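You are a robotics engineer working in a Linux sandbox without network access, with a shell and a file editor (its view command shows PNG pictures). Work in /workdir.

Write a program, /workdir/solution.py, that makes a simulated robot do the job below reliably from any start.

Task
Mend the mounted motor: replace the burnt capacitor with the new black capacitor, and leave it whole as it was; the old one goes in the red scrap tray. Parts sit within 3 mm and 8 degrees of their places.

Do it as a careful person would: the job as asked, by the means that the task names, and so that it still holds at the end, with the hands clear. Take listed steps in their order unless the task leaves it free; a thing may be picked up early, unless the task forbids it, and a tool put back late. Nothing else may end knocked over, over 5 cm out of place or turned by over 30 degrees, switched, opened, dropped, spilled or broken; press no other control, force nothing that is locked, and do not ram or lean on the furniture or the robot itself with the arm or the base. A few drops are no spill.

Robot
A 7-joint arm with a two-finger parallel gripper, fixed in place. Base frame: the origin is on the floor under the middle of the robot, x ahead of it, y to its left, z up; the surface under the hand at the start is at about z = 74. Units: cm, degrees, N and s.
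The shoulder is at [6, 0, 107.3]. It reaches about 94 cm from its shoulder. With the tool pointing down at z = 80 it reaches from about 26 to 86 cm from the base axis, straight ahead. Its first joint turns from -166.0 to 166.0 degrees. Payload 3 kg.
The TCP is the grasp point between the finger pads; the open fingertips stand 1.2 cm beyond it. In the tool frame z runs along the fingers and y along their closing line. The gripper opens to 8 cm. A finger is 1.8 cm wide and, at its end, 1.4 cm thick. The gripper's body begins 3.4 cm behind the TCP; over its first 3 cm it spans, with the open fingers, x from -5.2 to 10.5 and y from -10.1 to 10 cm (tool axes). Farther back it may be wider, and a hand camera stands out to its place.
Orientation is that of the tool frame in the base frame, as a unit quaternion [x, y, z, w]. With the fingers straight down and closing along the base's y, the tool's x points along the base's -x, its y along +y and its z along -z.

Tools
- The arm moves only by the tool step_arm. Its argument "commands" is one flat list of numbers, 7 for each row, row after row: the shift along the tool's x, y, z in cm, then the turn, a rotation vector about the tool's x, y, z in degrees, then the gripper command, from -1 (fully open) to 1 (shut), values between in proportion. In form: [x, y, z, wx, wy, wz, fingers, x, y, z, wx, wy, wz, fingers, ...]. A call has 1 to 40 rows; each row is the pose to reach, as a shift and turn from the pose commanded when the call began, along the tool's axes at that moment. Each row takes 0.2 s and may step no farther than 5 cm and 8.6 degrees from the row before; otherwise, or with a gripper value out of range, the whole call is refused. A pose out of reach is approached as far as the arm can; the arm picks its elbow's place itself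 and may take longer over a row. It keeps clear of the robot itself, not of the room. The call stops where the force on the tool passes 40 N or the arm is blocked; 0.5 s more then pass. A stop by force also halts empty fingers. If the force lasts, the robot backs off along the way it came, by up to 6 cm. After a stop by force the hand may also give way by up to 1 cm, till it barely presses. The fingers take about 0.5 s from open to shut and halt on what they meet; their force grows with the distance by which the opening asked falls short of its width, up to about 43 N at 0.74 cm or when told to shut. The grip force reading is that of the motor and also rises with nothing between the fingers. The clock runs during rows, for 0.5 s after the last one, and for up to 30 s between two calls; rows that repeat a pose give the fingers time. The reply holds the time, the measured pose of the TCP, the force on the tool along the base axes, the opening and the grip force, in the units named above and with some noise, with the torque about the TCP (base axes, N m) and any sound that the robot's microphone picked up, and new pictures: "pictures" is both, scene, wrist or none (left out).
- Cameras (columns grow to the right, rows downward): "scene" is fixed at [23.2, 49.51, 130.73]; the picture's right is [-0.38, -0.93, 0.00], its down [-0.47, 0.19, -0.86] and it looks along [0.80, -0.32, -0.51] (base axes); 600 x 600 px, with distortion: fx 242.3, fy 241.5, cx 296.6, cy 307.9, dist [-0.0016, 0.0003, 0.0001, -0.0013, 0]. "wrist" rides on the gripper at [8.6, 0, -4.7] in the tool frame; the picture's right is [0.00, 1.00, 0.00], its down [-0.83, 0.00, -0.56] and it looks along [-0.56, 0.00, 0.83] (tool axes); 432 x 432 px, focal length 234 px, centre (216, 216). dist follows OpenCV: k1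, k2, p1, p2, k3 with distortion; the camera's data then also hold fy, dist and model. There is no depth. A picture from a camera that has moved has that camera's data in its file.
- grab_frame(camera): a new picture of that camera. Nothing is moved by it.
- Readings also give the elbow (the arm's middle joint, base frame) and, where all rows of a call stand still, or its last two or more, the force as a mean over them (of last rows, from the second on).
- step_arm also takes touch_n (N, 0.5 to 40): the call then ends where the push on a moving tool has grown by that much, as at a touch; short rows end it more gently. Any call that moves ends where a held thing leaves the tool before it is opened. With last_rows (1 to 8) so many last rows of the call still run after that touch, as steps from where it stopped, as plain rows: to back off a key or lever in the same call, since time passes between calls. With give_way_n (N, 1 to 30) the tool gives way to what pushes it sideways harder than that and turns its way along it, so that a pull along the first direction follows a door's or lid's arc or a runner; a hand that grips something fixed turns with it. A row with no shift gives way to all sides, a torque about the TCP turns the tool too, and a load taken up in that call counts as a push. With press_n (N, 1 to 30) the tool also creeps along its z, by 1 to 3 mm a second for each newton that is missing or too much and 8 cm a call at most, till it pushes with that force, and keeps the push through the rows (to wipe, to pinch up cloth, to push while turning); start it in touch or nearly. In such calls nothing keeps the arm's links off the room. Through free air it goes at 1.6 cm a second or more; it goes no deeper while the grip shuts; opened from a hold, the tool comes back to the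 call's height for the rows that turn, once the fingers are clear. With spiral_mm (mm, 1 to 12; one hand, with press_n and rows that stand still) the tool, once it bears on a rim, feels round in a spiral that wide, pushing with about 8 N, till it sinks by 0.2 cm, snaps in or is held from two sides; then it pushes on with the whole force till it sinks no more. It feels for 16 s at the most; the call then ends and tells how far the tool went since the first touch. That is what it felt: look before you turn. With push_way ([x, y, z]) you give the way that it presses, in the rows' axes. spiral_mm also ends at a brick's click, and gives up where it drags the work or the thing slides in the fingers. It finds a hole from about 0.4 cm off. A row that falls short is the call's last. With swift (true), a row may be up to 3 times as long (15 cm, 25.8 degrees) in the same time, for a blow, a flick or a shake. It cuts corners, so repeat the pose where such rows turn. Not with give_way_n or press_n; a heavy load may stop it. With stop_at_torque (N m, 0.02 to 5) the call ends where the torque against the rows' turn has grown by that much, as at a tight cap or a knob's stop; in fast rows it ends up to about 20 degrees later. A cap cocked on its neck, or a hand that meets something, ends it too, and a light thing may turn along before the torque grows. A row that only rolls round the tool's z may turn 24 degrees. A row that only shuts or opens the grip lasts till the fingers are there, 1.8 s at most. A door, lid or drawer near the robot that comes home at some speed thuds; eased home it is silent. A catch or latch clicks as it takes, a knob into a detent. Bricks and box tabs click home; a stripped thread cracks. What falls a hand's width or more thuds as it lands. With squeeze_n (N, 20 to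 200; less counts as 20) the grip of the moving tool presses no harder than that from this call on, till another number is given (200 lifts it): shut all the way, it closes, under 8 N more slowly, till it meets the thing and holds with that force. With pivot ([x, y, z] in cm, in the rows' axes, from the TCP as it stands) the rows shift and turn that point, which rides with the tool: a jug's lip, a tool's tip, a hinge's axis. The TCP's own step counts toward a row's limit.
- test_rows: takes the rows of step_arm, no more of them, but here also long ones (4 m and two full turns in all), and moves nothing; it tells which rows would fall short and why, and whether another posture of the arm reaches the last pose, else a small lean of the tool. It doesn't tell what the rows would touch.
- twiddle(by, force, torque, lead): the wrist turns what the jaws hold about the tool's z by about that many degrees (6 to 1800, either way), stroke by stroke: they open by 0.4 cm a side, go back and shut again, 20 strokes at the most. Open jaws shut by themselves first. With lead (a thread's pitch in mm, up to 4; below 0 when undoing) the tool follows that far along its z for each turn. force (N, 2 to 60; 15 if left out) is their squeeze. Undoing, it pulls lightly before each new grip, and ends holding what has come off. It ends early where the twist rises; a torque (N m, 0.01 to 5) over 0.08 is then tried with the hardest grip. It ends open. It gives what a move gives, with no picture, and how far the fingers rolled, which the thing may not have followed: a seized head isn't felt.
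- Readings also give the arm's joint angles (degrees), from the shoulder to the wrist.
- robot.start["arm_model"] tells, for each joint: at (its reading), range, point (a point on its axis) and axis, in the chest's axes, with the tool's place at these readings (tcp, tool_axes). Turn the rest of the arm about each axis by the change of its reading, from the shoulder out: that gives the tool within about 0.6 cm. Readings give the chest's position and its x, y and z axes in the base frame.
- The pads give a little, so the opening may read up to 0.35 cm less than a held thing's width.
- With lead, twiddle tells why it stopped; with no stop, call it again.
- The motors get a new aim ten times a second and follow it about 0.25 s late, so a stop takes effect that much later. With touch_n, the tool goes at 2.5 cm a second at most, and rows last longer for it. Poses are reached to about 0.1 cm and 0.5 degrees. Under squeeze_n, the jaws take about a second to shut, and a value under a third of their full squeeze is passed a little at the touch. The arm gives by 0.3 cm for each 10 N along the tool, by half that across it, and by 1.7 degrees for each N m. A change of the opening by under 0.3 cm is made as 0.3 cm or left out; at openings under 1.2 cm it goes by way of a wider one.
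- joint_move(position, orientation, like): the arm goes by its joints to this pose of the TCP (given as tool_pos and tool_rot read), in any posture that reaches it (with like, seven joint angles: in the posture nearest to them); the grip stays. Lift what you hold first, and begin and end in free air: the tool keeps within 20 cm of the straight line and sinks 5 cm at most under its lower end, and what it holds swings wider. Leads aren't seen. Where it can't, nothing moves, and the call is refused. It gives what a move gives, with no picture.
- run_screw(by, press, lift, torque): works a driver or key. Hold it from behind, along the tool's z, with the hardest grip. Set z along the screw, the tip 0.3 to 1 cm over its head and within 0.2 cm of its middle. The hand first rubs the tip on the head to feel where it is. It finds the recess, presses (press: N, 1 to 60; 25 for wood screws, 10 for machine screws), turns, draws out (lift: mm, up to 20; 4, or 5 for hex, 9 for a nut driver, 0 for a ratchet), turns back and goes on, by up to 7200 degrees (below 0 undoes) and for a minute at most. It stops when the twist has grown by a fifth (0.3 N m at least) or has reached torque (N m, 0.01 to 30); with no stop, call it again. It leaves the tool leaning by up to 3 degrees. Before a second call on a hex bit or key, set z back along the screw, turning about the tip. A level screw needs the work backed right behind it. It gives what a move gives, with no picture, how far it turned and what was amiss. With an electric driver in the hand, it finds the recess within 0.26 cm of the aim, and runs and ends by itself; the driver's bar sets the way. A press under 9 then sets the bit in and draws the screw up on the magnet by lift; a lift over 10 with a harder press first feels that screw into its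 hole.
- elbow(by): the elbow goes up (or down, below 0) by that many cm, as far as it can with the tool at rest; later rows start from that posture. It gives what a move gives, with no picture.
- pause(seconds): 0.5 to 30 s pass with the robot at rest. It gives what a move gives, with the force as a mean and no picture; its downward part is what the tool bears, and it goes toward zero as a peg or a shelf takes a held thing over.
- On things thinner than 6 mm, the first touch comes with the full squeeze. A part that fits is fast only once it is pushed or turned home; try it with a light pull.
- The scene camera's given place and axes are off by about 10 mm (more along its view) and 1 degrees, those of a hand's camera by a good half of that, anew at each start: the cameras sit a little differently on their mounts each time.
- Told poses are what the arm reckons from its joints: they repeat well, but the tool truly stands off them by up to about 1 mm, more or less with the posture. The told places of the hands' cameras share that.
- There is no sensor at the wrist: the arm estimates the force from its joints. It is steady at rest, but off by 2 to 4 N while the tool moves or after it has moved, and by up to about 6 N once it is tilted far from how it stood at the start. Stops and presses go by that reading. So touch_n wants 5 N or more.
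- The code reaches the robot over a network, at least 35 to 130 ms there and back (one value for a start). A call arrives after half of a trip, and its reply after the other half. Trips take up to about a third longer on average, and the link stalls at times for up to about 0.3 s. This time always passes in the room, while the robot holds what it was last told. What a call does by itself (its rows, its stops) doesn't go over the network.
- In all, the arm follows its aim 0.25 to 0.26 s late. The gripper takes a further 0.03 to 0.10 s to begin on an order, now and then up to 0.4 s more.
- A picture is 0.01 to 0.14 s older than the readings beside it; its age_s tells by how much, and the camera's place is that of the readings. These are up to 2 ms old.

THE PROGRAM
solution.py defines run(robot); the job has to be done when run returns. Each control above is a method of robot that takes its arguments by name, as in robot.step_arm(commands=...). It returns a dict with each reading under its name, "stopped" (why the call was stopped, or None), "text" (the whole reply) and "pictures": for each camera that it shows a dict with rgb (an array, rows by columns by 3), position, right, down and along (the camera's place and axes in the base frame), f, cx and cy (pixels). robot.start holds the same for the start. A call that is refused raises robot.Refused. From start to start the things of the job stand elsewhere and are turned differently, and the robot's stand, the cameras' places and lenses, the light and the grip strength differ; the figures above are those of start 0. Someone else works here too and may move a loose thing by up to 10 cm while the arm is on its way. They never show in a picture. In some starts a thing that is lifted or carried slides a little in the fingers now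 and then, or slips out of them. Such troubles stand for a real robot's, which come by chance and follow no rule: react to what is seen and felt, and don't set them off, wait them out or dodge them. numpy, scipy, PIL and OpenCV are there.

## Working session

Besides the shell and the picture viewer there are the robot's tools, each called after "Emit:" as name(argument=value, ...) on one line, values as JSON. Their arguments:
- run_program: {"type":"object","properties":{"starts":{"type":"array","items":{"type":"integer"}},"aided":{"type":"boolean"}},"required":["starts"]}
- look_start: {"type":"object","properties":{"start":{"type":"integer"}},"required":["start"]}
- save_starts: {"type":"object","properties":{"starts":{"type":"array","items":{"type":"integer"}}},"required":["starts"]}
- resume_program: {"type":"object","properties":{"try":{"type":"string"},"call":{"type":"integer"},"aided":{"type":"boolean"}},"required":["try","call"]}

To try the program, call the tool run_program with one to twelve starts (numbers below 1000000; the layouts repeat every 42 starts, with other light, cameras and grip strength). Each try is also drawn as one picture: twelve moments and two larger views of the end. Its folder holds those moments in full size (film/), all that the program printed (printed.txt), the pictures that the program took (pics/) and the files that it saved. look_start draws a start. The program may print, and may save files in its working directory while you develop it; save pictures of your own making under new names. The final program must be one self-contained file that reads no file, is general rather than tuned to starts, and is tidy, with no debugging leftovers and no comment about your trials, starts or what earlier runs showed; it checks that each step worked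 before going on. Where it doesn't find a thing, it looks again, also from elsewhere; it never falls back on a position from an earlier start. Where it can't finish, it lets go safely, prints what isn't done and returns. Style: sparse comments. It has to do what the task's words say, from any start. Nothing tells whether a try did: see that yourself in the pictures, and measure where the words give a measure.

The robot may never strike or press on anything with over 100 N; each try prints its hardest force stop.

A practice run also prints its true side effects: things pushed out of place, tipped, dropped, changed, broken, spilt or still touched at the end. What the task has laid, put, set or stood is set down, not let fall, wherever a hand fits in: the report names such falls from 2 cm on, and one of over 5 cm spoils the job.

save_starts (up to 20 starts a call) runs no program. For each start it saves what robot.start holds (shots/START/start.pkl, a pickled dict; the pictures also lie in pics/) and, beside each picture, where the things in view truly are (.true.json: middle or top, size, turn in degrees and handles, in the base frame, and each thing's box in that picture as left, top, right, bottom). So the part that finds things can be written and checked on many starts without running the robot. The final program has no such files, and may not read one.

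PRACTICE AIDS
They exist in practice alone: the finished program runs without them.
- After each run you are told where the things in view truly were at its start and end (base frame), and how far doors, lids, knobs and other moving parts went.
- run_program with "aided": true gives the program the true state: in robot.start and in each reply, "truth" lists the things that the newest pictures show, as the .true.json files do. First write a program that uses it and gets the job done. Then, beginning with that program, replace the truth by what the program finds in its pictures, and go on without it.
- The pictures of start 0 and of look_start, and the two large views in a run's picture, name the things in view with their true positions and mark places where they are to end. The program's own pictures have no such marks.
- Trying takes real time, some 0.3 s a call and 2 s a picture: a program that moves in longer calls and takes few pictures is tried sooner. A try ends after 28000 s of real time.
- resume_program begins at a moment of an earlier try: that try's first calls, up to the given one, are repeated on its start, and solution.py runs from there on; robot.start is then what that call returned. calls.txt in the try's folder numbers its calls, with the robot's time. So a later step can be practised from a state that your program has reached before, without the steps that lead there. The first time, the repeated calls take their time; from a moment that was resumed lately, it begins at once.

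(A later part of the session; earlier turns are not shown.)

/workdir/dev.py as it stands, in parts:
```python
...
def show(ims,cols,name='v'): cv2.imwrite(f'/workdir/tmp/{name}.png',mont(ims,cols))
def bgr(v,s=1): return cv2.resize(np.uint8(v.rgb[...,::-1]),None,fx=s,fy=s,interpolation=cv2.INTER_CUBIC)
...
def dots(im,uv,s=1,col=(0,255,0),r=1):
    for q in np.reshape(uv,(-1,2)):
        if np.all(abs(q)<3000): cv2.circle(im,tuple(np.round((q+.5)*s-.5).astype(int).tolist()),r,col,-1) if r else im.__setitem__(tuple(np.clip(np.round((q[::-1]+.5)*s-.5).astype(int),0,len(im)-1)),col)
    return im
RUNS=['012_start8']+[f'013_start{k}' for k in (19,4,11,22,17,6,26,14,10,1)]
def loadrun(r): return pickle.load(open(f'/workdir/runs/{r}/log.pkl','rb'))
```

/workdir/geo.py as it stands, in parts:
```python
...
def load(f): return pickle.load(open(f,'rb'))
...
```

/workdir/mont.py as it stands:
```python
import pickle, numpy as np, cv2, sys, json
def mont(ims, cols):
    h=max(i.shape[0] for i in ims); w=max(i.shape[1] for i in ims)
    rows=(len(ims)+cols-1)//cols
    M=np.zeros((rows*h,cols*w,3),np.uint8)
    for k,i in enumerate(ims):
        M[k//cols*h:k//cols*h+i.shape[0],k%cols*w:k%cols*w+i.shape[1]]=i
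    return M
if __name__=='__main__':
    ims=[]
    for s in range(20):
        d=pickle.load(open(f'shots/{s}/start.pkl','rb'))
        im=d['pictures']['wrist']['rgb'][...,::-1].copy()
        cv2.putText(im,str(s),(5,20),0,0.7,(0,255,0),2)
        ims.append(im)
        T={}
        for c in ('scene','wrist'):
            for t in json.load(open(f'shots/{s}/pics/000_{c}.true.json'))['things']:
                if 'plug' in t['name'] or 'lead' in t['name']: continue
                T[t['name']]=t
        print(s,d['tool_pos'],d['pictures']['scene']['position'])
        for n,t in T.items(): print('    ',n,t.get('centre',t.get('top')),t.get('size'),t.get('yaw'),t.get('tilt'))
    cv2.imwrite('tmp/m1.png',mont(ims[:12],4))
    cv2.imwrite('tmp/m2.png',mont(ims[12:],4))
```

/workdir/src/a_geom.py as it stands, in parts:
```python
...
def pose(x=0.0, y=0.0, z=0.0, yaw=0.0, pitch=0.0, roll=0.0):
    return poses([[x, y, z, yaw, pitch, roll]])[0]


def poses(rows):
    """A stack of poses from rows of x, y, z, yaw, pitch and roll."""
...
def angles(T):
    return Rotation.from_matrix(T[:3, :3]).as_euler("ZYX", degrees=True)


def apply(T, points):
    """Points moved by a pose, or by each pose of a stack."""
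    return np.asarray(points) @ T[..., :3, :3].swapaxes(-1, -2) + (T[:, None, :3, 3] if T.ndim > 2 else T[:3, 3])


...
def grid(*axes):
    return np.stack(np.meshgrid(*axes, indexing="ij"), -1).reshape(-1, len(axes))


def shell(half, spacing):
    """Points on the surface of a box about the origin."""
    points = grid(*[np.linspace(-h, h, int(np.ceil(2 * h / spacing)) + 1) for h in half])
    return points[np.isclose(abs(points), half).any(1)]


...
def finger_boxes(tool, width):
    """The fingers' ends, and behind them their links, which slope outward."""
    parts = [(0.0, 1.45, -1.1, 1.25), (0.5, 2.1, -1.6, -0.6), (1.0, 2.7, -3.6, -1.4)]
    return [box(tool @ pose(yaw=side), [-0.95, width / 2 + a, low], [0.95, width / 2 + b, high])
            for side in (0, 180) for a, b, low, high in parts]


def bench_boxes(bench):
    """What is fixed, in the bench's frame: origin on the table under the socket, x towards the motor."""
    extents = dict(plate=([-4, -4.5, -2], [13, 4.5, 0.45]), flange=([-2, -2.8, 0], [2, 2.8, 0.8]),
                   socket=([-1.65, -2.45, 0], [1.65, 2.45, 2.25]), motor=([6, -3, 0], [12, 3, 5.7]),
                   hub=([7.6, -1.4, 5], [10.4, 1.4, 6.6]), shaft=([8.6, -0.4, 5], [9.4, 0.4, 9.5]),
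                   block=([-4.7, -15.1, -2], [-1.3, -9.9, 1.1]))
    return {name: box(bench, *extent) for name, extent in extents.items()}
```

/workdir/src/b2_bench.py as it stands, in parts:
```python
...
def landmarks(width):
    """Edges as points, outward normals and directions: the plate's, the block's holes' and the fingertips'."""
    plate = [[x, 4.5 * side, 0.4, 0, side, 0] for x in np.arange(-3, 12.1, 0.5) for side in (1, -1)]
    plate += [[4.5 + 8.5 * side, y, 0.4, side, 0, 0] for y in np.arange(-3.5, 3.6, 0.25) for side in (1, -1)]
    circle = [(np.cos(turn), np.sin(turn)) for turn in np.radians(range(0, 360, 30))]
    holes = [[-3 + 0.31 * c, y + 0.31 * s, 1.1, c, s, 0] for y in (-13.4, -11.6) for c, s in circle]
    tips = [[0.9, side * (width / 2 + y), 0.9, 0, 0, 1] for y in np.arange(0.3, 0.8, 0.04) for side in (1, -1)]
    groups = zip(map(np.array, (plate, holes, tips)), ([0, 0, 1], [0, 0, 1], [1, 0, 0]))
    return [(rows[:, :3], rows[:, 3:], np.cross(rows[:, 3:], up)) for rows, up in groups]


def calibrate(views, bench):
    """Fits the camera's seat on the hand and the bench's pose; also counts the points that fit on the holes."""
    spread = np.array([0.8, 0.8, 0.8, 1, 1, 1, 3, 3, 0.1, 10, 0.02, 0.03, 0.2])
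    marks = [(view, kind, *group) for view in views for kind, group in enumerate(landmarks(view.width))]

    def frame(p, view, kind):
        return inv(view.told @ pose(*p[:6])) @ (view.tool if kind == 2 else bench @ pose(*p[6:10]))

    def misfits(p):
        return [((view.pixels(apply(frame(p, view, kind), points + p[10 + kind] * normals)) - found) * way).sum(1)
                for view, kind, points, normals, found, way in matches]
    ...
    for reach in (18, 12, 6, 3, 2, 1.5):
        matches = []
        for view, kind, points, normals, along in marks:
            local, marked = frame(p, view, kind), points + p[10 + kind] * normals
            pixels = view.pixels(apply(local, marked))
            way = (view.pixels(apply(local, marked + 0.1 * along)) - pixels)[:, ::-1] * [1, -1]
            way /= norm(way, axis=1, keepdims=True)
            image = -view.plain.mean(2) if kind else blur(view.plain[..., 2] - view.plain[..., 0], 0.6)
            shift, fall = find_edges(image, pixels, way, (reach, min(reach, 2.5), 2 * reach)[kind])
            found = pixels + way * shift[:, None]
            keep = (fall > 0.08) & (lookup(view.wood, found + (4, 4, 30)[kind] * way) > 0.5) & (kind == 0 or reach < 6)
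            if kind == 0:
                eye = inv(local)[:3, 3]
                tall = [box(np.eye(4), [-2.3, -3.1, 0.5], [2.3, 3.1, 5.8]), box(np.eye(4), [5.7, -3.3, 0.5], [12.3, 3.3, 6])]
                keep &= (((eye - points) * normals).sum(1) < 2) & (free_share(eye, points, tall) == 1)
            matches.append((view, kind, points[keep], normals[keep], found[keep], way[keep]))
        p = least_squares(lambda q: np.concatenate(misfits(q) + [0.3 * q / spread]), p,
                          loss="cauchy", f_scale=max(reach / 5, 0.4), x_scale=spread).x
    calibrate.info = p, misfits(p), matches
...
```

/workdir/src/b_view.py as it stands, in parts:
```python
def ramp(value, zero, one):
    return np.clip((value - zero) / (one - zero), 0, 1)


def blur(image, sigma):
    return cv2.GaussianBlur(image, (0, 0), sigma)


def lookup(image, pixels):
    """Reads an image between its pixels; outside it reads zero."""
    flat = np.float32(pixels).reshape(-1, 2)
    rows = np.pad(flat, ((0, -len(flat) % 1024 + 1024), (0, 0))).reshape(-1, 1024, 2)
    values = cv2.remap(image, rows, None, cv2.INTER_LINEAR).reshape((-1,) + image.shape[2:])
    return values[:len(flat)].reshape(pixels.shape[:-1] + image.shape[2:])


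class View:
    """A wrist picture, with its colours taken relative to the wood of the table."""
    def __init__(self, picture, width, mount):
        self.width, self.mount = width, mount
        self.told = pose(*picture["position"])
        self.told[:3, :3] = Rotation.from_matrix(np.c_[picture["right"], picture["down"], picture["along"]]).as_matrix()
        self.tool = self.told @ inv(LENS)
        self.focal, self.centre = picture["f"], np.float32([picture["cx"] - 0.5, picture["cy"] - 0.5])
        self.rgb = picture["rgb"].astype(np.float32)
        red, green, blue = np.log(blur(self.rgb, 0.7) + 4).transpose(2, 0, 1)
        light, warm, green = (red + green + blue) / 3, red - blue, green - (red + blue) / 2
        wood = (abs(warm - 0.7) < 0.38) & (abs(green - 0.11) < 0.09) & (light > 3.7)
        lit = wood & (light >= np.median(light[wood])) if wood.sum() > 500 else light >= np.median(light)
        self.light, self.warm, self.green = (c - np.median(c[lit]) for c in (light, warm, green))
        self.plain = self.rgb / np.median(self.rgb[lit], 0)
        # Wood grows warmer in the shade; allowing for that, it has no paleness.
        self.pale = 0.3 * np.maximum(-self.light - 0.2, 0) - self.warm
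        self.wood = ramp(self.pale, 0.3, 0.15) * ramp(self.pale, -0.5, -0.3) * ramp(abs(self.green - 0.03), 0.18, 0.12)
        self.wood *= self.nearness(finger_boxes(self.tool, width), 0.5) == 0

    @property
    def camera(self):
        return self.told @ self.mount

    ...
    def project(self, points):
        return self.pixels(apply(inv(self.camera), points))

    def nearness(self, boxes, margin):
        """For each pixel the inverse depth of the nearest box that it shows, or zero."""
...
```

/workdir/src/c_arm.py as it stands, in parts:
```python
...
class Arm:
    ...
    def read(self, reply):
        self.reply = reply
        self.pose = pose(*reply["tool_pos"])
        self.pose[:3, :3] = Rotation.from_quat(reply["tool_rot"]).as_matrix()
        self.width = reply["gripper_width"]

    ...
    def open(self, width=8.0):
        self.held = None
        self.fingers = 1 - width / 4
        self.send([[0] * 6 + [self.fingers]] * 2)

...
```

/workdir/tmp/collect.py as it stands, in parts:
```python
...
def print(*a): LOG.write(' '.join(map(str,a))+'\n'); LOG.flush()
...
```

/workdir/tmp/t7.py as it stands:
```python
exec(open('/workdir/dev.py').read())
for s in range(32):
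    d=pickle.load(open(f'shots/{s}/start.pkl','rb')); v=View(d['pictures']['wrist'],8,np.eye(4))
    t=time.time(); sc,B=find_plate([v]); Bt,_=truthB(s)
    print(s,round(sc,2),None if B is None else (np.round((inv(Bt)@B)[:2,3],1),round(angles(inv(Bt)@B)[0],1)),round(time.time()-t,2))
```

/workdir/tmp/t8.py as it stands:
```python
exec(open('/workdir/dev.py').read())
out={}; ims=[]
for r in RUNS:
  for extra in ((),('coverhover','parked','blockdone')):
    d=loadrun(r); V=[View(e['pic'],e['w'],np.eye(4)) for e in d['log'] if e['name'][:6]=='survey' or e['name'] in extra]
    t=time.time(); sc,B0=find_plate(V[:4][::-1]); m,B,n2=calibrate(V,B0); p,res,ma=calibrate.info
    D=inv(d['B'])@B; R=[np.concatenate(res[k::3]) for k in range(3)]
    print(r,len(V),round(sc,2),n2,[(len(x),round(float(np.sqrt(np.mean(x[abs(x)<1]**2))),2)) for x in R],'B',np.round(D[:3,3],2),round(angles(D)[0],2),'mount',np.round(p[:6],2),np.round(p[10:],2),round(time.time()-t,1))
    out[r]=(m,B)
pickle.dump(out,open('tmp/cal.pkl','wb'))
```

```bash
cd /workdir && python - <<'E'
s=open('src/b_view.py').read()
s=s.replace("        self.wood *= self.nearness(finger_boxes(self.tool, width), 0.5) == 0\n","")
open('src/b_view.py','w').write(s)
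s=open('src/b2_bench.py').read()
s=s.replace("side * (width / 2 + y), 0.9, 0, 0, 1]","side * (width / 2 + y), 1.0, 0, 0, 1]").replace("0.02, 0.03, 0.2])","0.02, 0.03, 0.06])")
s=s.replace("found + (4, 4, 30)[kind] * way","found + 4 * way").replace("2 * reach)[kind]","3 * reach)[kind]")
open('src/b2_bench.py','w').write(s)
E
python tmp/t7.py | sed 's/np.float64//; s/array//' | paste - - ; python tmp/t8.py
```

```text
0 0.73 (([-0.7,  0. ]), (2.2)) 0.1	1 0.67 (([0.3, 0. ]), (2.8)) 0.11
2 0.65 (([-0.7, -1. ]), (1.4)) 0.13	3 0.68 (([-0.7,  0. ]), (0.8)) 0.14
4 0.13 (([ -4.7, -52. ]), (-3.1)) 0.03	5 0.59 (([ 0.3, -1. ]), (1.0)) 0.16
6 0.63 (([0.3, 0. ]), (2.6)) 0.11	7 0.38 (([9.3, 1. ]), (88.7)) 0.08
8 0.57 (([-0.7,  0. ]), (-1.0)) 0.33	9 0.71 (([ 1.3, -1. ]), (0.7)) 0.23
10 0.39 (([ 1.3, -1. ]), (89.2)) 0.09	11 0.56 (([0.3, 0. ]), (1.7)) 0.11
12 0.49 (([-0.7,  0. ]), (-1.8)) 0.28	13 0.74 (([1.3, 1. ]), (2.0)) 0.36
14 0.74 (([-0.7,  0. ]), (0.8)) 0.13	15 0.55 (([ 0.3, -1. ]), (0.0)) 0.31
16 0.64 (([ 0.3, -1. ]), (5.0)) 0.2	17 0.62 (([0., 0.]), (1.6)) 0.27
18 0.67 (([0.3, 0. ]), (1.7)) 0.07	19 0.67 (([-0.7,  0. ]), (-1.0)) 0.12
20 0.68 (([0.3, 1. ]), (2.5)) 0.14	21 0.71 (([1.3, 0. ]), (-1.3)) 0.08
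22 0.51 (([-1.3,  0.1]), (-3.8)) 0.31	23 0.62 (([ 0.3, -1. ]), (2.0)) 0.15
24 0.66 (([0.3, 0. ]), (0.3)) 0.13	25 0.77 (([1.3, 0. ]), (-1.8)) 0.1
26 0.37 (([9.3, 0. ]), (78.0)) 0.15	27 0.69 (([-0.7,  0. ]), (-1.8)) 0.33
28 0.71 (([ 0.3, -1. ]), (4.5)) 0.13	29 0.64 (([-0.7,  0. ]), (-0.6)) 0.13
30 0.63 (([1.3, 0. ]), (0.4)) 0.12	31 0.42 (([ 19.3, -19. ]), (20.8)) 0.1
012_start8 4 0.57 96 [(123, 0.25), (96, 0.19), (56, 0.13)] B [-0.17  0.02 -0.02] 0.03 mount [ 0.74  0.16 -0.05  0.54  0.01 -0.3 ] [0.01 0.02 0.02] 0.8
012_start8 7 0.57 97 [(191, 0.26), (100, 0.2), (113, 0.13)] B [-0.19  0.02 -0.02] 0.1 mount [ 0.73  0.17 -0.08  0.54  0.03 -0.3 ] [-0.    0.02  0.  ] 1.2
013_start19 4 0.54 96 [(142, 0.16), (96, 0.22), (60, 0.15)] B [-0.06 -0.09  0.  ] -0.17 mount [ 0.77  0.51  0.25  0.29 -0.56 -0.14] [ 0.   -0.01 -0.04] 0.9
013_start19 7 0.54 96 [(210, 0.21), (96, 0.23), (117, 0.15)] B [-0.05 -0.1   0.04] -0.02 mount [ 0.66  0.5   0.23  0.2  -0.31 -0.23] [ 0.01 -0.01 -0.06] 1.3
013_start4 4 0.64 96 [(96, 0.3), (96, 0.2), (54, 0.14)] B [ 0.08 -0.    0.07] 0.04 mount [ 0.49  0.05 -0.21  0.1  -0.4  -0.13] [ 0.01 -0.02 -0.08] 0.7
013_start4 7 0.64 97 [(165, 0.28), (99, 0.22), (98, 0.14)] B [0.06 0.   0.05] 0.02 mount [ 0.53  0.05 -0.2   0.13 -0.48 -0.09] [ 0.   -0.02 -0.06] 1.0
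013_start11 4 0.47 96 [(105, 0.25), (96, 0.24), (45, 0.08)] B [-0.17  0.    0.02] 0.29 mount [ 0.38  0.08  0.78  0.04 -0.82  0.54] [ 0.   -0.02 -0.08] 0.9
013_start11 7 0.47 96 [(166, 0.21), (96, 0.23), (86, 0.25)] B [-0.15  0.01  0.03] 0.18 mount [ 0.36  0.06  0.78  0.14 -0.76  0.47] [ 0.01 -0.02 -0.06] 1.1
013_start22 4 0.48 96 [(151, 0.21), (96, 0.27), (80, 0.18)] B [-0.09 -0.08 -0.07] -0.14 mount [ 0.24  0.36 -1.04  0.12 -0.48  0.05] [ 0.01 -0.01 -0.02] 1.0
013_start22 7 0.48 97 [(219, 0.21), (100, 0.29), (140, 0.18)] B [-0.12 -0.09 -0.1 ] -0.15 mount [ 0.31  0.36 -1.03  0.13 -0.6   0.11] [-0.   -0.01  0.  ] 1.3
013_start17 4 0.71 96 [(144, 0.25), (96, 0.2), (55, 0.19)] B [-0.   -0.03 -0.07] -0.1 mount [-0.29  0.04 -0.67  0.43  0.45  0.33] [0.01 0.   0.  ] 0.9
013_start17 7 0.71 96 [(210, 0.24), (100, 0.2), (100, 0.16)] B [-0.01 -0.03 -0.04] -0.05 mount [-0.31  0.01 -0.69  0.43  0.5   0.24] [0.01 0.   0.  ] 1.2
013_start6 4 0.61 96 [(149, 0.26), (96, 0.23), (33, 0.23)] B [-0.06  0.05 -0.04] -0.81 mount [ 0.36 -0.7   0.19  0.79  0.   -0.19] [ 0.01 -0.02  0.16] 0.7
013_start6 4 0.61 96 [(149, 0.26), (96, 0.23), (33, 0.23)] B [-0.06  0.05 -0.04] -0.81 mount [ 0.36 -0.7   0.19  0.79  0.   -0.19] [ 0.01 -0.02  0.16] 0.7
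013_start26 4 0.56 96 [(119, 0.21), (96, 0.22), (68, 0.29)] B [-0.02  0.    0.06] 0.18 mount [-0.65 -0.49  0.49  0.45  0.42  0.15] [ 0.    0.01 -0.07] 0.7
013_start26 8 0.56 99 [(176, 0.19), (102, 0.23), (158, 0.16)] B [-0.01  0.01  0.07] 0.07 mount [-0.61 -0.51  0.5   0.51  0.35  0.09] [ 0.01  0.01 -0.05] 1.2
013_start14 4 0.67 96 [(149, 0.31), (96, 0.2), (82, 0.16)] B [-0.06 -0.03  0.04] -0.14 mount [ 0.13  0.46  0.52  0.27 -0.18 -0.24] [ 0.03  0.   -0.06] 0.7
013_start14 7 0.67 96 [(212, 0.36), (102, 0.24), (143, 0.14)] B [-0.09 -0.03  0.01] -0.12 mount [ 0.17  0.47  0.5   0.31 -0.28 -0.17] [ 0.02  0.01 -0.06] 1.0
013_start10 4 0.7 96 [(149, 0.23), (96, 0.19), (66, 0.08)] B [-0.04  0.12 -0.08] -0.11 mount [-0.26  0.06 -0.39 -0.11  0.22  0.44] [0.01 0.   0.05] 0.7
013_start10 7 0.7 98 [(214, 0.23), (100, 0.19), (104, 0.06)] B [-0.05  0.11 -0.08] -0.08 mount [-0.28  0.07 -0.41 -0.1   0.25  0.45] [0.01 0.   0.04] 1.0
013_start1 4 0.68 96 [(149, 0.2), (96, 0.25), (47, 0.1)] B [ 0.06 -0.03  0.02] -0.29 mount [-0.06  0.12  0.57 -0.32 -0.62 -0.1 ] [ 0.01 -0.01  0.03] 0.8
013_start1 7 0.68 97 [(178, 0.24), (98, 0.26), (94, 0.14)] B [ 0.07 -0.04  0.04] -0.19 mount [-0.14  0.12  0.55 -0.37 -0.45 -0.17] [ 0.01 -0.01  0.01] 1.1
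```

```bash
cd /workdir && cat > src/b3_parts.py <<'E'
LABEL = """
"""


class Part:
    """A loose part: a block with rounded upright edges, z towards its top, y along its width."""

    def __init__(self, name, half, radius, colour, below=0.0, label=0.0):
        self.name, self.half, self.colour, self.below, self.label = name, np.array(half), colour, below, label
        self.pose = None
        x, y, z = half
        cut = 0.586 * radius
        corners = np.array([[x, cut - y], [x, y - cut], [x - cut, y], [cut - x, y]])
        corners = np.c_[np.r_[corners, -corners], np.zeros(8)]
        ways = np.roll(corners, -1, 0) - corners
        outward = np.cross(ways, [0, 0, 1]) / norm(ways, axis=1, keepdims=True)
        up, step = np.array([0, 0, z]), np.sqrt(np.mean(half)) / 4.5

        def cells(length):
            count = int(np.ceil(length / step))
            return (np.arange(count) + 0.5) / count

        def patch(origin, a, b, normal):
            shares = grid(cells(norm(a)), cells(norm(b)))
            return [[*(origin + s @ [a, b]), *normal, norm(a) * norm(b) / len(shares)] for s in shares]

        def line(origin, way, *normals):
            shares = cells(1.5 * norm(way))
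            return [[*(origin + s * way), *way / len(shares), *normals[0], *normals[1]] for s in shares]

        faces, edges = [], []
        for k, (corner, way, normal) in enumerate(zip(corners, ways, outward)):
            faces += patch(corner - up, way, 2 * up, normal)
            edges += line(corner - up, 2 * up, normal, outward[k - 1])
            edges += line(corner + up, way, normal, up / z) + line(corner - up, way, normal, -up / z)
        for side in (1, -1):
            faces += patch(np.array([cut / 4 - x, cut / 4 - y, side * z]), [2 * x - cut / 2, 0, 0], [0, 2 * y - cut / 2, 0], [0, 0, side])
        self.faces, self.edges = np.float32(faces), np.float32(edges)
        self.area = self.faces[:, 6].sum() / 4

    def box(self, T=None):
        return box(self.pose if T is None else T, -self.half - [0, 0, self.below], self.half)

    def bottom(self, T):
        """Height of the lowest point."""
        corners = np.r_[shell(self.half, 99), [[0, 0.9, -self.half[2] - self.below], [0, -0.9, -self.half[2] - self.below]]]
        return apply(T, corners)[..., 2].min(-1)


def black(view, body):
    neutral = ramp(abs(view.green + 0.05), 0.3, 0.18) * ramp(view.warm, -0.8, -0.6)
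    return ramp(view.pale, 0.12, 0.35) * neutral, ramp(body, -0.6, -1.2) * neutral


def brown(view, body):
    dark = ramp(body - cv2.medianBlur(np.uint8(50 * view.light + 170), 101) / np.float32(50) + 3.4, -0.2, -0.6)
    foreign = np.maximum(ramp(view.pale, 0.12, 0.35), dark) * ramp(view.green, -0.35, -0.2)
    return foreign, foreign * ramp(body, -0.4, -1.0) * ramp(view.warm, -0.5, -0.3)


def grey(view, body):
    foreign = ramp(view.pale, 0.08, 0.28) * ramp(abs(view.green + 0.05), 0.3, 0.18)
    return foreign, foreign * ramp(view.pale, 0.8, 0.65) * ramp(body, -1.6, -1.1)


def red(view, body):
    return (ramp(view.green, -0.15, -0.3) * ramp(view.warm, 0.2, 0.5),) * 2


class Evidence:
    """What a view says about the pose of a part near a place, given the boxes of all else that is known."""

    def __init__(self, view, part, place, known):
        self.view, self.part = view, part
        self.distance = norm(place - view.camera[:3, 3])
        self.scale = view.focal / self.distance
        size = int(0.2 * self.scale) * 2 + 3
        body = cv2.morphologyEx(view.light, cv2.MORPH_OPEN, np.ones((size, size)))
        foreign, alike = part.colour(view, body)
        near = view.nearness(known.values(), 0.12)
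        unsure = view.nearness([b for name, b in known.items() if name not in ("plate", "block", "tray")], 0.12)
        fingers = view.nearness(finger_boxes(view.tool, view.width), 0.12)
        area = np.where(near > 0, 0.6 * (2 * alike - 1), foreign * (1.3 + 0.7 * alike) - 1) * (unsure + fingers == 0)
        smooth = blur(view.plain, 0.6)
        across, down = (cv2.Sobel(smooth, -1, *order) / 8 for order in ((1, 0), (0, 1)))
        turned = np.dstack([(across ** 2 - down ** 2).mean(2), 2 * (across * down).mean(2)])
        power = norm(turned, axis=2)
        strongest = np.sqrt(cv2.dilate(power, np.ones((5, 5)))) + 0.012 * blur(smooth.mean(2), 2) + 0.004
        self.near = np.maximum(near, fingers)
        self.sharp = np.dstack([area, turned / strongest[..., None] ** 2, np.minimum(view.light - body, 1.2)])
        self.focus(0)

    def focus(self, softness):
        sigma = softness * self.scale
        self.image = blur(self.sharp, sigma) if sigma > 0.5 else self.sharp
        self.gain = np.sqrt(1 + sigma ** 2)

    def read(self, local):
        pixels = self.view.pixels(local)
        return pixels, lookup(self.image, pixels), lookup(self.near, pixels) * local[..., 2] < 1

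    def terms(self, places):
        """How well the outline is filled, the edges are met and the label is matched, for a stack of poses."""
        local = np.float32(inv(self.view.camera) @ places)
        eye = -(local[:, None, :3, 3] @ local[:, :3, :3])[:, 0]
        faces, edges = self.part.faces, self.part.edges

        def facing(points, normals):
            return eye @ normals.T - (points * normals).sum(1)

        points = apply(local, faces[:, :3])
        _, values, seen = self.read(points)
        weight = np.maximum(facing(faces[:, :3], faces[:, 3:6]), 0) * faces[:, 6] / np.maximum(points[..., 2], 1) ** 3
        filled = (weight * values[..., 0] * seen).sum(1) * self.distance ** 2 / self.part.area

        pixels, values, seen = self.read(apply(local, edges[:, :3]))
        du, dv = np.moveaxis(self.view.pixels(apply(local, edges[:, :3] + edges[:, 3:6])) - pixels, -1, 0)
        one, other = facing(edges[:, :3], edges[:, 6:9]) > 0, facing(edges[:, :3], edges[:, 9:]) > 0
        weight = (one ^ other) + np.float32(0.5) * (one & other) * (edges[:, 11] != 0)
        length = np.hypot(du, dv) + 1e-6
        met = self.gain * (values[..., 1] * (dv ** 2 - du ** 2) - values[..., 2] * 2 * du * dv) / length - 0.2 * length
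        met = (weight * met * seen).sum(1) / (4.5 * np.sqrt(self.part.area) * self.scale)

        if not self.part.label:
            return filled, met, 0 * met
        local[:, :3, :2] *= np.sign(eye[:, :1, None])
        _, values, seen = self.read(apply(local, LABEL_POINTS))
        ink = (values[..., 3] - values[..., 3].mean(1, keepdims=True)) * seen
        matched = ink @ LABEL_INK / np.sqrt((ink ** 2).mean(1) + 0.003) / len(LABEL_INK)
        return filled, met, self.part.label * matched * ramp((abs(eye[:, 0]) - 1) / norm(eye, axis=1), 0.1, 0.5)


def judge(evidence, places):
    return np.concatenate([sum(sum(e.terms(places[k:k + 300])) for e in evidence) / len(evidence)
                           for k in range(0, len(places), 300)])


def refine(evidence, place, spread, axes=np.eye(4), softness=(0.25, 0.12, 0)):
    """Improves a pose by a shrinking random search; spread is in cm and degrees along the given axes."""
    random = np.random.default_rng(0)
    part, spread = evidence[0].part, np.array(spread, float)
    pivot = pose(*place[:3, 3])
    pivot[:3, :3] = axes[:3, :3]
    mean, scatter = np.zeros(6), np.eye(6)
    for level in softness:
        for e in evidence:
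            e.focus(level)
        for _ in range(5):
            steps = random.multivariate_normal(mean, scatter, 25 * np.count_nonzero(spread))
            places = pivot @ poses(steps * spread) @ inv(pivot) @ place
            scores = judge(evidence, places) - 2 * np.maximum(TABLE_Z - 0.15 - part.bottom(places), 0)
            best = steps[np.argsort(-scores)[:len(steps) // 7]]
            scatter = 0.3 * scatter + 0.7 * (best - mean).T @ (best - mean) / len(best)
            mean = best.mean(0)
    place = pivot @ pose(*mean * spread) @ inv(pivot) @ place
    return judge(evidence, place[None])[0], place
E
cat >> dev.py <<'E'
def gimg(x,lo=0,hi=1): return cv2.cvtColor(np.uint8(np.clip((x-lo)/(hi-lo),0,1)*255),cv2.COLOR_GRAY2BGR)
def wire(im,v,part,T,s=1,col=(0,255,0)):
    e=part.edges; eye=apply(inv(T),v.camera[:3,3]); a=((eye-e[:,:3])*e[:,6:9]).sum(1)>0; b=((eye-e[:,:3])*e[:,9:]).sum(1)>0
    dots(im,v.project(apply(T,e[(a^b)|(a&b&(e[:,11]!=0)),:3])),s,col,0)
    return dots(im,v.project(apply(T,[[0,.9,-part.half[2]-part.below],[0,-.9,-part.half[2]-part.below]])),s,(0,0,255),1)
def crop(im,v,T,s=1,r=100):
    c=np.round((v.project(T[:3,3])+.5)*s).astype(int); im=np.pad(im,((r,r),(r,r),(0,0))); c=np.clip(c,0,432*s)
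    return im[c[1]:c[1]+2*r,c[0]:c[0]+2*r].copy()
def tag(im,t): cv2.putText(im,t,(3,12),0,.42,(0,255,255),1); return im
E
sed -i '/^def grey(x/d' dev.py
cat > tmp/t11.py <<'E'
exec(open('/workdir/dev.py').read())
cal=pickle.load(open('tmp/cal.pkl','rb')); ims=[]; tex=[]
cap=Part('new',(1,1.9,1.5),.15,black,.9)
for r in RUNS:
    d=loadrun(r); m,B=cal[r]
    es=[e for e in d['log'] if e['name'] in('laid','tilthover','tiltat')][:3]
    if len(es)<3: continue
    t=es[1]['truth']['new black capacitor']
    if gap(pose(*es[0]['truth']['new black capacitor']['centre']),pose(*t['centre']))[0]>.1: es=es[1:]
    T=pose(*t['centre'],t['yaw']+90)@pose(-.45,0,0,0,-90)
    V=[View(e['pic'],e['w'],m) for e in es]; t0=time.time()
    E=[Evidence(v,cap,T[:3,3],bench_boxes(B)) for v in V]; t1=time.time()
    sc,F=refine(E,T,[.3,.3,0,4,0,0]); t2=time.time()
    sc6,F6=refine(E,F,[.3,.3,.3,4,4,4])
    print(r,round(sc,2),np.round(F[:3,3]-T[:3,3],2),np.round(gap(F,T),2),'|',round(sc6,2),np.round(F6[:3,3]-T[:3,3],2),np.round(gap(F6,T),2),np.round([e.terms(F[None])[:2] for e in E],2).ravel(),round(t1-t0,2),round(t2-t1,2))
    v=V[-2]; ims+=[crop(wire(bgr(v,2),v,cap,F,2),v,F,2),crop(cv2.resize(gimg(E[-2].sharp[...,0],-1,1),None,fx=2,fy=2),v,F,2)]
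    v=V[-1]; g=grid([1.],np.arange(-1.9+.01,1.9,.02),np.arange(1.5-.01,-1.5,-.02)).reshape(190,150,3).transpose(1,0,2)
    x=lookup(v.plain.mean(2),v.project(apply(F,g.reshape(-1,3)))).reshape(150,190); tex.append(x); ims.append(gimg(x,0,1.5))
pickle.dump(tex,open('tmp/tex.pkl','wb'))
show(ims,6)
E
python tmp/t11.py
```

```text
013_start19 1.33 [ 0.   -0.15  0.  ] [0.15 0.46] | 1.37 [-0.03 -0.16 -0.08] [0.18 2.11] [1.05 0.18 1.05 0.19 1.4  0.13] 0.11 0.18
013_start4 1.01 [0.07 0.03 0.  ] [0.08 0.05] | 1.08 [ 0.08  0.03 -0.06] [0.1  0.51] [0.88 0.17 0.59 0.12 0.98 0.3 ] 0.12 0.18
013_start11 1.34 [-0.09 -0.    0.  ] [0.09 0.2 ] | 1.42 [-0.07 -0.01 -0.11] [0.13 1.24] [0.98 0.18 1.04 0.16 1.47 0.19] 0.11 0.18
013_start22 1.02 [-0.03 -0.14  0.  ] [0.14 0.45] | 1.07 [-0.03 -0.16 -0.14] [0.21 0.38] [0.36 0.1  1.02 0.17 1.29 0.12] 0.1 0.17
013_start17 1.19 [0.03 0.02 0.  ] [0.04 0.26] | 1.27 [ 0.03  0.02 -0.08] [0.09 1.51] [0.95 0.09 0.93 0.11 1.38 0.12] 0.1 0.17
013_start26 1.17 [ 0.05 -0.05  0.  ] [0.07 0.78] | 1.2 [ 0.08 -0.04 -0.04] [0.1  0.92] [0.61 0.11 0.97 0.27 1.28 0.26] 0.09 0.18
013_start14 1.07 [ 0.01 -0.01  0.  ] [0.01 0.84] | 1.12 [-0.01 -0.01 -0.12] [0.12 0.57] [0.56 0.07 1.08 0.13 1.16 0.22] 0.1 0.18
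013_start10 0.86 [-0.04  0.07  0.  ] [0.08 0.05] | 0.94 [-0.05  0.07 -0.11] [0.14 1.24] [ 0.59 -0.02  0.7   0.09  1.    0.21] 0.1 0.18
013_start1 1.34 [ 0.01 -0.02  0.  ] [0.03 0.86] | 1.37 [-0.01 -0.02 -0.02] [0.03 2.54] [1.09 0.11 1.09 0.09 1.48 0.15] 0.11 0.18
```

View /workdir/tmp/v.png

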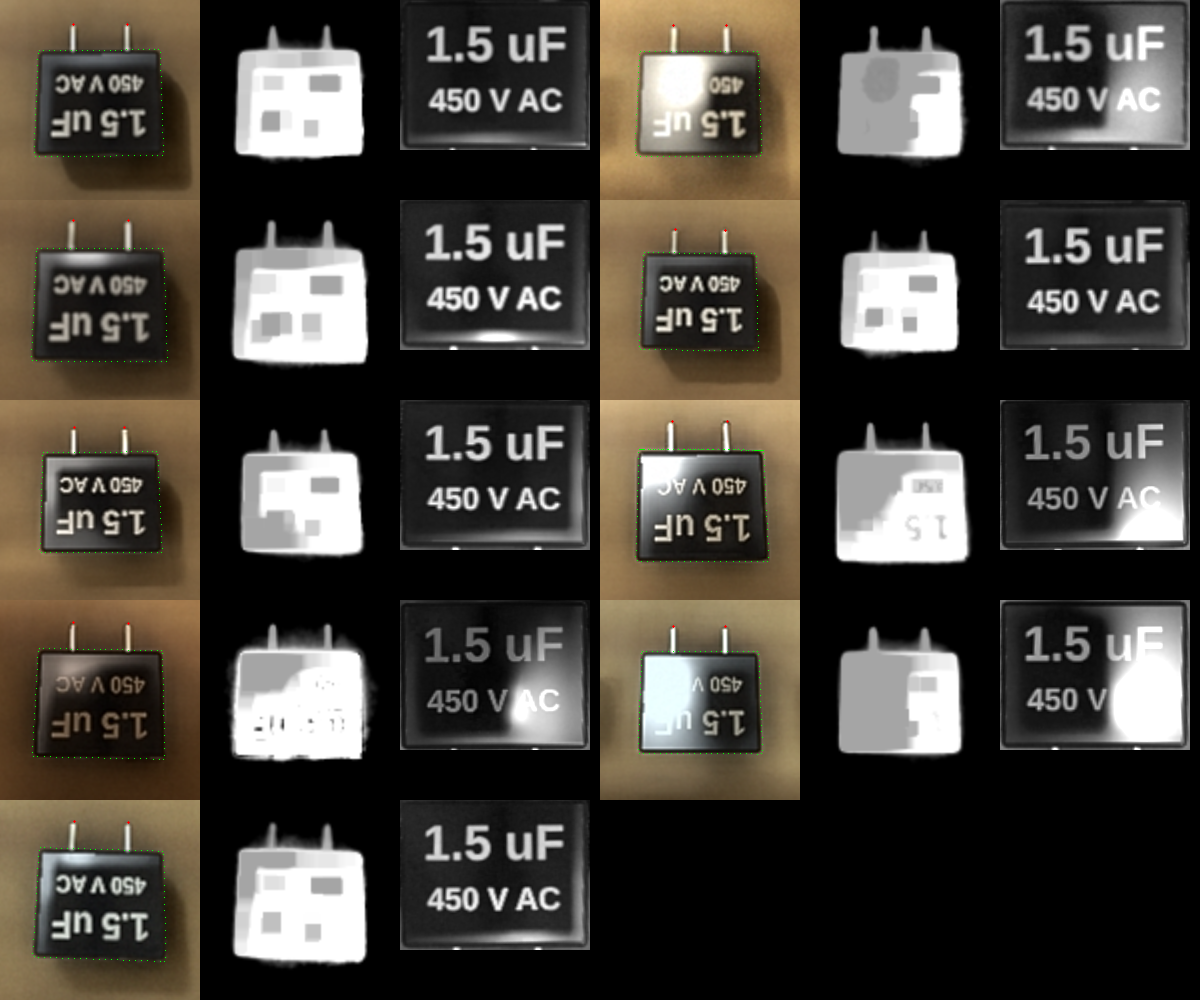

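```bash
cd /workdir && cat > tmp/t12.py <<'E'
exec(open('/workdir/dev.py').read())
tex=pickle.load(open('tmp/tex.pkl','rb'))
X=[]
for k in (0,2,3,4,8):
    x=tex[k]; x=x-cv2.morphologyEx(x,cv2.MORPH_OPEN,np.ones((21,21))); x/=np.percentile(x[20:120,20:170],97); X.append(x)
    m=x[15:125,15:175]**2; print(np.round([(m.sum(0)*np.arange(160)).sum()/m.sum(),(m.sum(1)*np.arange(110)).sum()/m.sum()],1))
A=np.mean(X,0)
# rows 0.1 cm from z=1.1 to -0.9 ; columns 0.08 cm from y=-1.52..1.52
sub=A[20:120,19:171]
S=cv2.resize(sub,(38,20),interpolation=cv2.INTER_AREA)
txt='\n'.join(''.join('.-+#'[int(np.clip(v*3.6+.3,0,3))] for v in r) for r in S); print(txt)
s=open('src/b3_parts.py').read()
s=s.replace('LABEL = """\n"""','# The print on both broad faces of a capacitor, in cells of 0.8 by 1 mm.\nLABEL = """\n'+txt+'''
""".split()
LABEL_POINTS = np.float32([[1, 0.08 * (column - 18.5), 1.05 - 0.1 * line] for line in range(20) for column in range(38)])
LABEL_INK = np.float32([".-+#".index(cell) for cell in "".join(LABEL)])
LABEL_INK = (LABEL_INK - LABEL_INK.mean()) / LABEL_INK.std()''')
open('src/b3_parts.py','w').write(s)
E
python tmp/t12.py
cat > tmp/t13.py <<'E'
exec(open('/workdir/dev.py').read())
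cal=pickle.load(open('tmp/cal.pkl','rb'))
for kind in ('cap','cover'):
  rows=[]
  for r in RUNS:
    d=loadrun(r); m,B=cal[r]; K=bench_boxes(B)
    if kind=='cap':
        es=[e for e in d['log'] if e['name'] in('tilthover','tiltat')][:2]
        if len(es)<2: continue
        t=es[1]['truth']['new black capacitor']; T=pose(*t['centre'],t['yaw']+90)@pose(-.45,0,0,0,-90)
        mk=lambda s:Part('new',np.array((1,1.9,1.5))-s,.15,black,.9,1)
    else:
        es=[e for e in d['log'] if e['name'] in('parked','parkhover')][:3]
        if len(es)<3: continue
        t=es[1]['truth']['grey capacitor cover']; T=pose(*t['centre'],t['yaw']+90)
        mk=lambda s:Part('cover',np.array((2,2.8,2.35))-s,.5,grey)
    V=[View(e['pic'],e['w'],m) for e in es]; row=[]
    for s in (-.03,0,.03,.06,.09):
        p=mk(s); E=[Evidence(v,p,T[:3,3],K) for v in V]; sc,F=refine(E,T,[.2,.2,0,3,0,0]); row.append(np.mean([e.terms(F[None]) for e in E],0).ravel())
    rows.append(row); print(r,np.round(np.array(row).T.ravel(),2))
  print(np.round(np.mean(rows,0).T,2))
E
python tmp/t13.py
```

```text
[80.1 54.8]
[80.  53.6]
[77.1 56. ]
[79.8 52.9]
[79.7 54.3]
......................................
...-++......+++++-...........-++++++-.
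..++#+......+#----....--...-.-##----..
..--#+......##++-.....+#-.+#--#+......
....#+......##+##+....+#-.+#--##++++..
....#+......--.-##....+#-.+#--##++++..
...-#+-..--.++--##....+#--+#--#+......
..+####+-#+.+####-....-##++#--#+......
..-----..-....--........-.............
......................................
......................................
......................................
......................................
....--.---..--...--..--...--...----...
...-##-#++-++#+..+#.-#-..-##-.+#+++-..
...++#-###-#--#...#+++...+#++.#+......
..+#+#+--+##++#...+##-...####-++..-...
..--+#-###++##+...-##...-#--#+-###+...
........--..--..................--....
......................................
012_start8 [0.7  0.74 0.76 0.77 0.79 0.09 0.29 0.33 0.18 0.13 0.82 0.84 0.84 0.79 0.82]
013_start19 [1.19 1.22 1.23 1.25 1.25 0.   0.16 0.19 0.13 0.07 0.81 0.82 0.82 0.77 0.81]
013_start4 [ 0.77  0.79  0.81  0.83  0.82 -0.    0.21  0.22  0.37  0.22  0.56  0.56  0.55  0.46  0.52]
013_start11 [ 1.24  1.26  1.28  1.29  1.29 -0.02  0.17  0.22  0.19  0.14  0.81  0.83  0.83  0.74  0.81]
013_start22 [1.12 1.15 1.17 1.18 1.18 0.   0.15 0.22 0.13 0.12 0.82 0.83 0.82 0.82 0.82]
013_start17 [ 1.14  1.16  1.17  1.17  1.18 -0.07  0.11  0.15  0.17  0.16  0.83  0.83  0.83  0.76  0.81]
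013_start26 [ 1.1   1.12  1.12  1.16  1.17 -0.    0.27  0.37  0.33  0.23  0.77  0.79  0.76  0.67  0.7 ]
013_start14 [ 1.12  1.12  1.12  1.13  1.13 -0.03  0.17  0.25  0.29  0.25  0.76  0.78  0.78  0.7   0.69]
013_start10 [ 0.81  0.85  0.86  0.86  0.87 -0.04  0.15  0.27  0.27  0.26  0.56  0.58  0.58  0.53  0.53]
013_start1 [ 1.27  1.29  1.3   1.31  1.31 -0.05  0.12  0.13  0.22  0.21  0.85  0.85  0.85  0.75  0.8 ]
[[ 1.05  1.07  1.08  1.09  1.1 ]
 [-0.01  0.18  0.24  0.23  0.18]
 [ 0.76  0.77  0.77  0.7   0.73]]
012_start8 [1.04 1.06 1.08 1.08 1.08 0.17 0.25 0.16 0.04 0.04 0.   0.   0.   0.   0.  ]
013_start19 [1.04 1.05 1.06 1.07 1.07 0.27 0.26 0.09 0.03 0.06 0.   0.   0.   0.   0.  ]
013_start4 [1.02 1.03 1.04 1.05 1.05 0.28 0.25 0.09 0.01 0.04 0.   0.   0.   0.   0.  ]
013_start11 [ 1.01  1.03  1.03  1.04  1.04  0.23  0.23  0.11  0.03 -0.02  0.    0.    0.    0.    0.  ]
013_start22 [1.03 1.04 1.05 1.06 1.07 0.18 0.32 0.27 0.1  0.04 0.   0.   0.   0.   0.  ]
013_start17 [ 1.02  1.03  1.04  1.05  1.06  0.23  0.28  0.19  0.07 -0.    0.    0.    0.    0.    0.  ]
013_start10 [ 0.34  0.35  0.36  0.35  0.37  0.01  0.12  0.1  -0.01 -0.04  0.    0.    0.    0.    0.  ]
[[0.93 0.94 0.95 0.96 0.96]
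 [0.2  0.25 0.15 0.04 0.02]
 [0.   0.   0.   0.   0.  ]]
```

```bash
cd /workdir && python - <<'E'
s=open('src/b3_parts.py').read()
s=s.replace("/ (4.5 * np.sqrt(self.part.area) * self.scale)","/ (2 * np.sqrt(self.part.area) * self.scale)")
s=s.replace('''def __init__(self, name, half, radius, colour, below=0.0, label=0.0):
        self.name, self.half, self.colour, self.below, self.label = name, np.array(half), colour, below, label
        self.pose = None
        x, y, z = half
''','''def __init__(self, name, half, radius, colour, rests, below=0.0, label=0.0):
        self.name, self.half, self.colour, self.rests = name, np.array(half), colour, rests
        self.below, self.label, self.pose = below, label, None
        x, y, z = self.half - (0.03 if label else 0)
''')
s+='''

def support(spots, known):
    """The height of what is known to be under each spot."""
    height = np.full(len(spots), TABLE_Z)
    for name, (T, half) in known.items():
        over = (abs(apply(inv(T), spots)[:, :2]) < half[:2]).all(1)
        height[over] = np.maximum(height[over], TABLE_Z + 0.4 if name == "tray" else T[2, 3] + half[2])
    return height


def settle_fit(evidence, place):
    """Fits a pose that rests level, and a leaning one where that fits clearly better."""
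    level = refine(evidence, place, [0.4, 0.4, 0, 6, 0, 0])
    free = refine(evidence, level[1], [0.4, 0.4, 0.4, 8, 10, 10])
    free = refine(evidence, free[1], [0.15, 0.15, 0.15, 3, 3, 3], softness=(0.1, 0))
    return free if free[0] > level[0] + 0.1 else level


def search(part, views, known, spots):
    """The best fitting pose of a part near any of the spots, with its score."""
    spots = np.c_[spots[:, :2], support(spots, known) + part.half.min()]
    evidence = [Evidence(view, part, spots.mean(0), known) for view in views]
    heat = sum(lookup(blur(e.sharp[..., 0].clip(-0.3), 0.5 * part.half.mean() * e.scale), e.view.project(spots)) for e in evidence)
    offsets = np.linspace(-1, 1, 5) * 0.6 * part.half.max()
    guesses = []
    for _ in range(3):
        spot = spots[heat.argmax()]
        if heat.max() < 0.05:
            break
        heat[norm(spots - spot, axis=1) < 2 * part.half.max()] = -1
        evidence = [Evidence(view, part, spot, known) for view in views]
        for e in evidence:
            e.focus(0.25)
        for pitch, roll in part.rests:
            places = poses(grid(spot[0] + offsets, spot[1] + offsets, [0], range(0, 360 if pitch or roll % 180 else 180, 15), [pitch], [roll]))
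            places[:, 2, 3] = support(places[:, :3, 3], known) - part.bottom(places)
            scores = judge(evidence, places)
            for _ in range(3):
                best = places[scores.argmax()]
                guesses.append((scores.max(), best, evidence))
                scores[(places[:, :3, :3] * best[:3, :3]).sum((1, 2)) > 2] = -9
    guesses = sorted(guesses, key=lambda guess: -guess[0])[:8]
    guesses = [(*refine(evidence, place, [0.4, 0.4, 0.2, 6, 5, 5]), place, evidence) for _, place, evidence in guesses]
    guesses = sorted(guesses, key=lambda guess: -guess[0])[:3]
    return max([settle_fit(evidence, place) for _, _, place, evidence in guesses] + [(0.0, None)], key=lambda fit: fit[0])


UPRIGHT, FLAT, ON_EDGE, UPSIDE_DOWN = (0, 0), (-90, 0), (0, 90), (0, 180)


def make_parts():
    any_way = FLAT, ON_EDGE, UPSIDE_DOWN
    return (Part("new", (1.0, 1.9, 1.5), 0.15, black, any_way, below=0.9, label=1.0),
            Part("old", (1.0, 1.9, 1.5), 0.15, brown, any_way, below=0.9, label=0.5),
            Part("cover", (2.0, 2.8, 2.35), 0.5, grey, (UPRIGHT,) + any_way),
            Part("tray", (5.5, 5.0, 1.5), 1.2, red, (UPRIGHT,)))
'''
open('src/b3_parts.py','w').write(s)
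E
cat > tmp/t14.py <<'E'
exec(open('/workdir/dev.py').read())
cal=pickle.load(open('tmp/cal.pkl','rb')); ims=[]
new,old,cover,tray=make_parts()
for r in RUNS:
    d=loadrun(r); m,B=cal[r]; K=bench_boxes(B); K['cover']=cover.box(B@pose(z=3.15))
    V=[View(e['pic'],e['w'],m) for e in d['log'][:4]]; TR=d['log'][3]['truth']
    spots=apply(B,grid(np.arange(-28,18,.7),np.arange(-28,28,.7),[0]))
    t0=time.time(); sc,F=search(tray,V,K,spots); t=TR['scrap tray']
    print(r,'tray',round(sc,2),np.round(F[:3,3]-t['top'],2),np.round(angles(F),1),t['yaw'],t['size'],round(time.time()-t0,1)); K['tray']=tray.box(F)
    ims.append(crop(wire(bgr(V[0]),V[0],tray,F),V[0],F))
    t0=time.time(); sc,F=search(new,V,K,spots); t=TR['new black capacitor']
    dz=F[:3,2]; print('      cap',round(sc,2),np.round(apply(F,[0,0,-.45])-t['centre'],2),round((np.degrees(np.arctan2(-dz[1],-dz[0]))-t['yaw']-90+180)%360-180,1),round(np.degrees(np.arccos(dz[2])),1),t['tilt'],round(np.degrees(np.arcsin(F[2,1])),1),round(time.time()-t0,1))
    for v in V[:3]: ims.append(crop(wire(bgr(v,3),v,new,F,3),v,F,3))
show(ims,8)
E
python tmp/t14.py
```

```text
012_start8 tray 2.12 [-0.21  0.24  1.1 ] [88.8  0.   0. ] -92.0 [10.4, 9.4] 11.3
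      cap 2.58 [-0.12  0.01  0.  ] 0.1 90.0 90 0.0 10.9
013_start19 tray 1.13 [0.18 0.14 1.17] [108.7   1.5  -0.3] -71.0 [10.4, 9.4] 10.8
      cap 1.1 [-0.01 -0.1   0.05] -0.8 95.9 98 3.9 10.3
013_start4 tray 1.51 [ 0.06 -0.01  1.1 ] [75.  0.  0.] -105.0 [10.4, 9.4] 10.6
      cap 1.74 [ 0.17 -0.01  0.06] 0.8 80.3 81 2.8 10.9
013_start11 tray 2.18 [-0.21  0.32  1.1 ] [102.5   0.    0. ] -78.0 [10.4, 9.4] 11.1
      cap 1.74 [-0.01 -0.05 -0.01] 0.4 82.0 83 -2.8 11.6
013_start22 tray 0.93 [-0.14 -1.17  1.59] [47.3  5.1  1.7] -45.0 [10.4, 9.4] 9.0
      cap 2.1 [-0.01 -0.12 -0.12] -0.9 89.5 90 -0.0 11.1
013_start17 tray 1.66 [0.32 0.19 1.1 ] [69.4  0.   0. ] -110.0 [10.4, 9.4] 10.9
      cap 1.93 [0.02 0.   0.  ] 0.1 90.0 90 0.0 11.0
013_start6 tray 1.48 [0.24 0.23 1.23] [108.2   2.3   0.4] -71.0 [10.4, 9.4] 11.7
      cap 2.01 [-0.17 -0.09  0.  ] -1.1 90.0 90 0.0 10.9
013_start26 tray 0.86 [0.04 0.03 1.1 ] [-36.6   0.    0. ] 143.0 [10.4, 9.4] 8.2
      cap 1.58 [ 0.09 -0.09  0.  ] 0.3 90.0 90 0.0 10.6
013_start14 tray 1.77 [ 0.32 -0.07  1.01] [5.8 0.4 0.2] 6.0 [10.4, 9.4] 11.2
      cap 2.91 [-0.05 -0.01  0.  ] -0.0 90.0 90 0.0 10.9
013_start10 tray 2.05 [-0.04  0.44  1.1 ] [57.7  0.   0. ] -122.0 [10.4, 9.4] 13.3
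      cap 2.11 [-0.04  0.06  0.  ] -0.5 90.0 90 0.0 12.2
013_start1 tray 2.37 [0.05 0.33 1.16] [110.6  -0.1  -0.5] -69.0 [10.4, 9.4] 12.8
      cap 1.83 [ 0.05 -0.06  0.  ] -0.8 90.0 90 0.0 12.1
```

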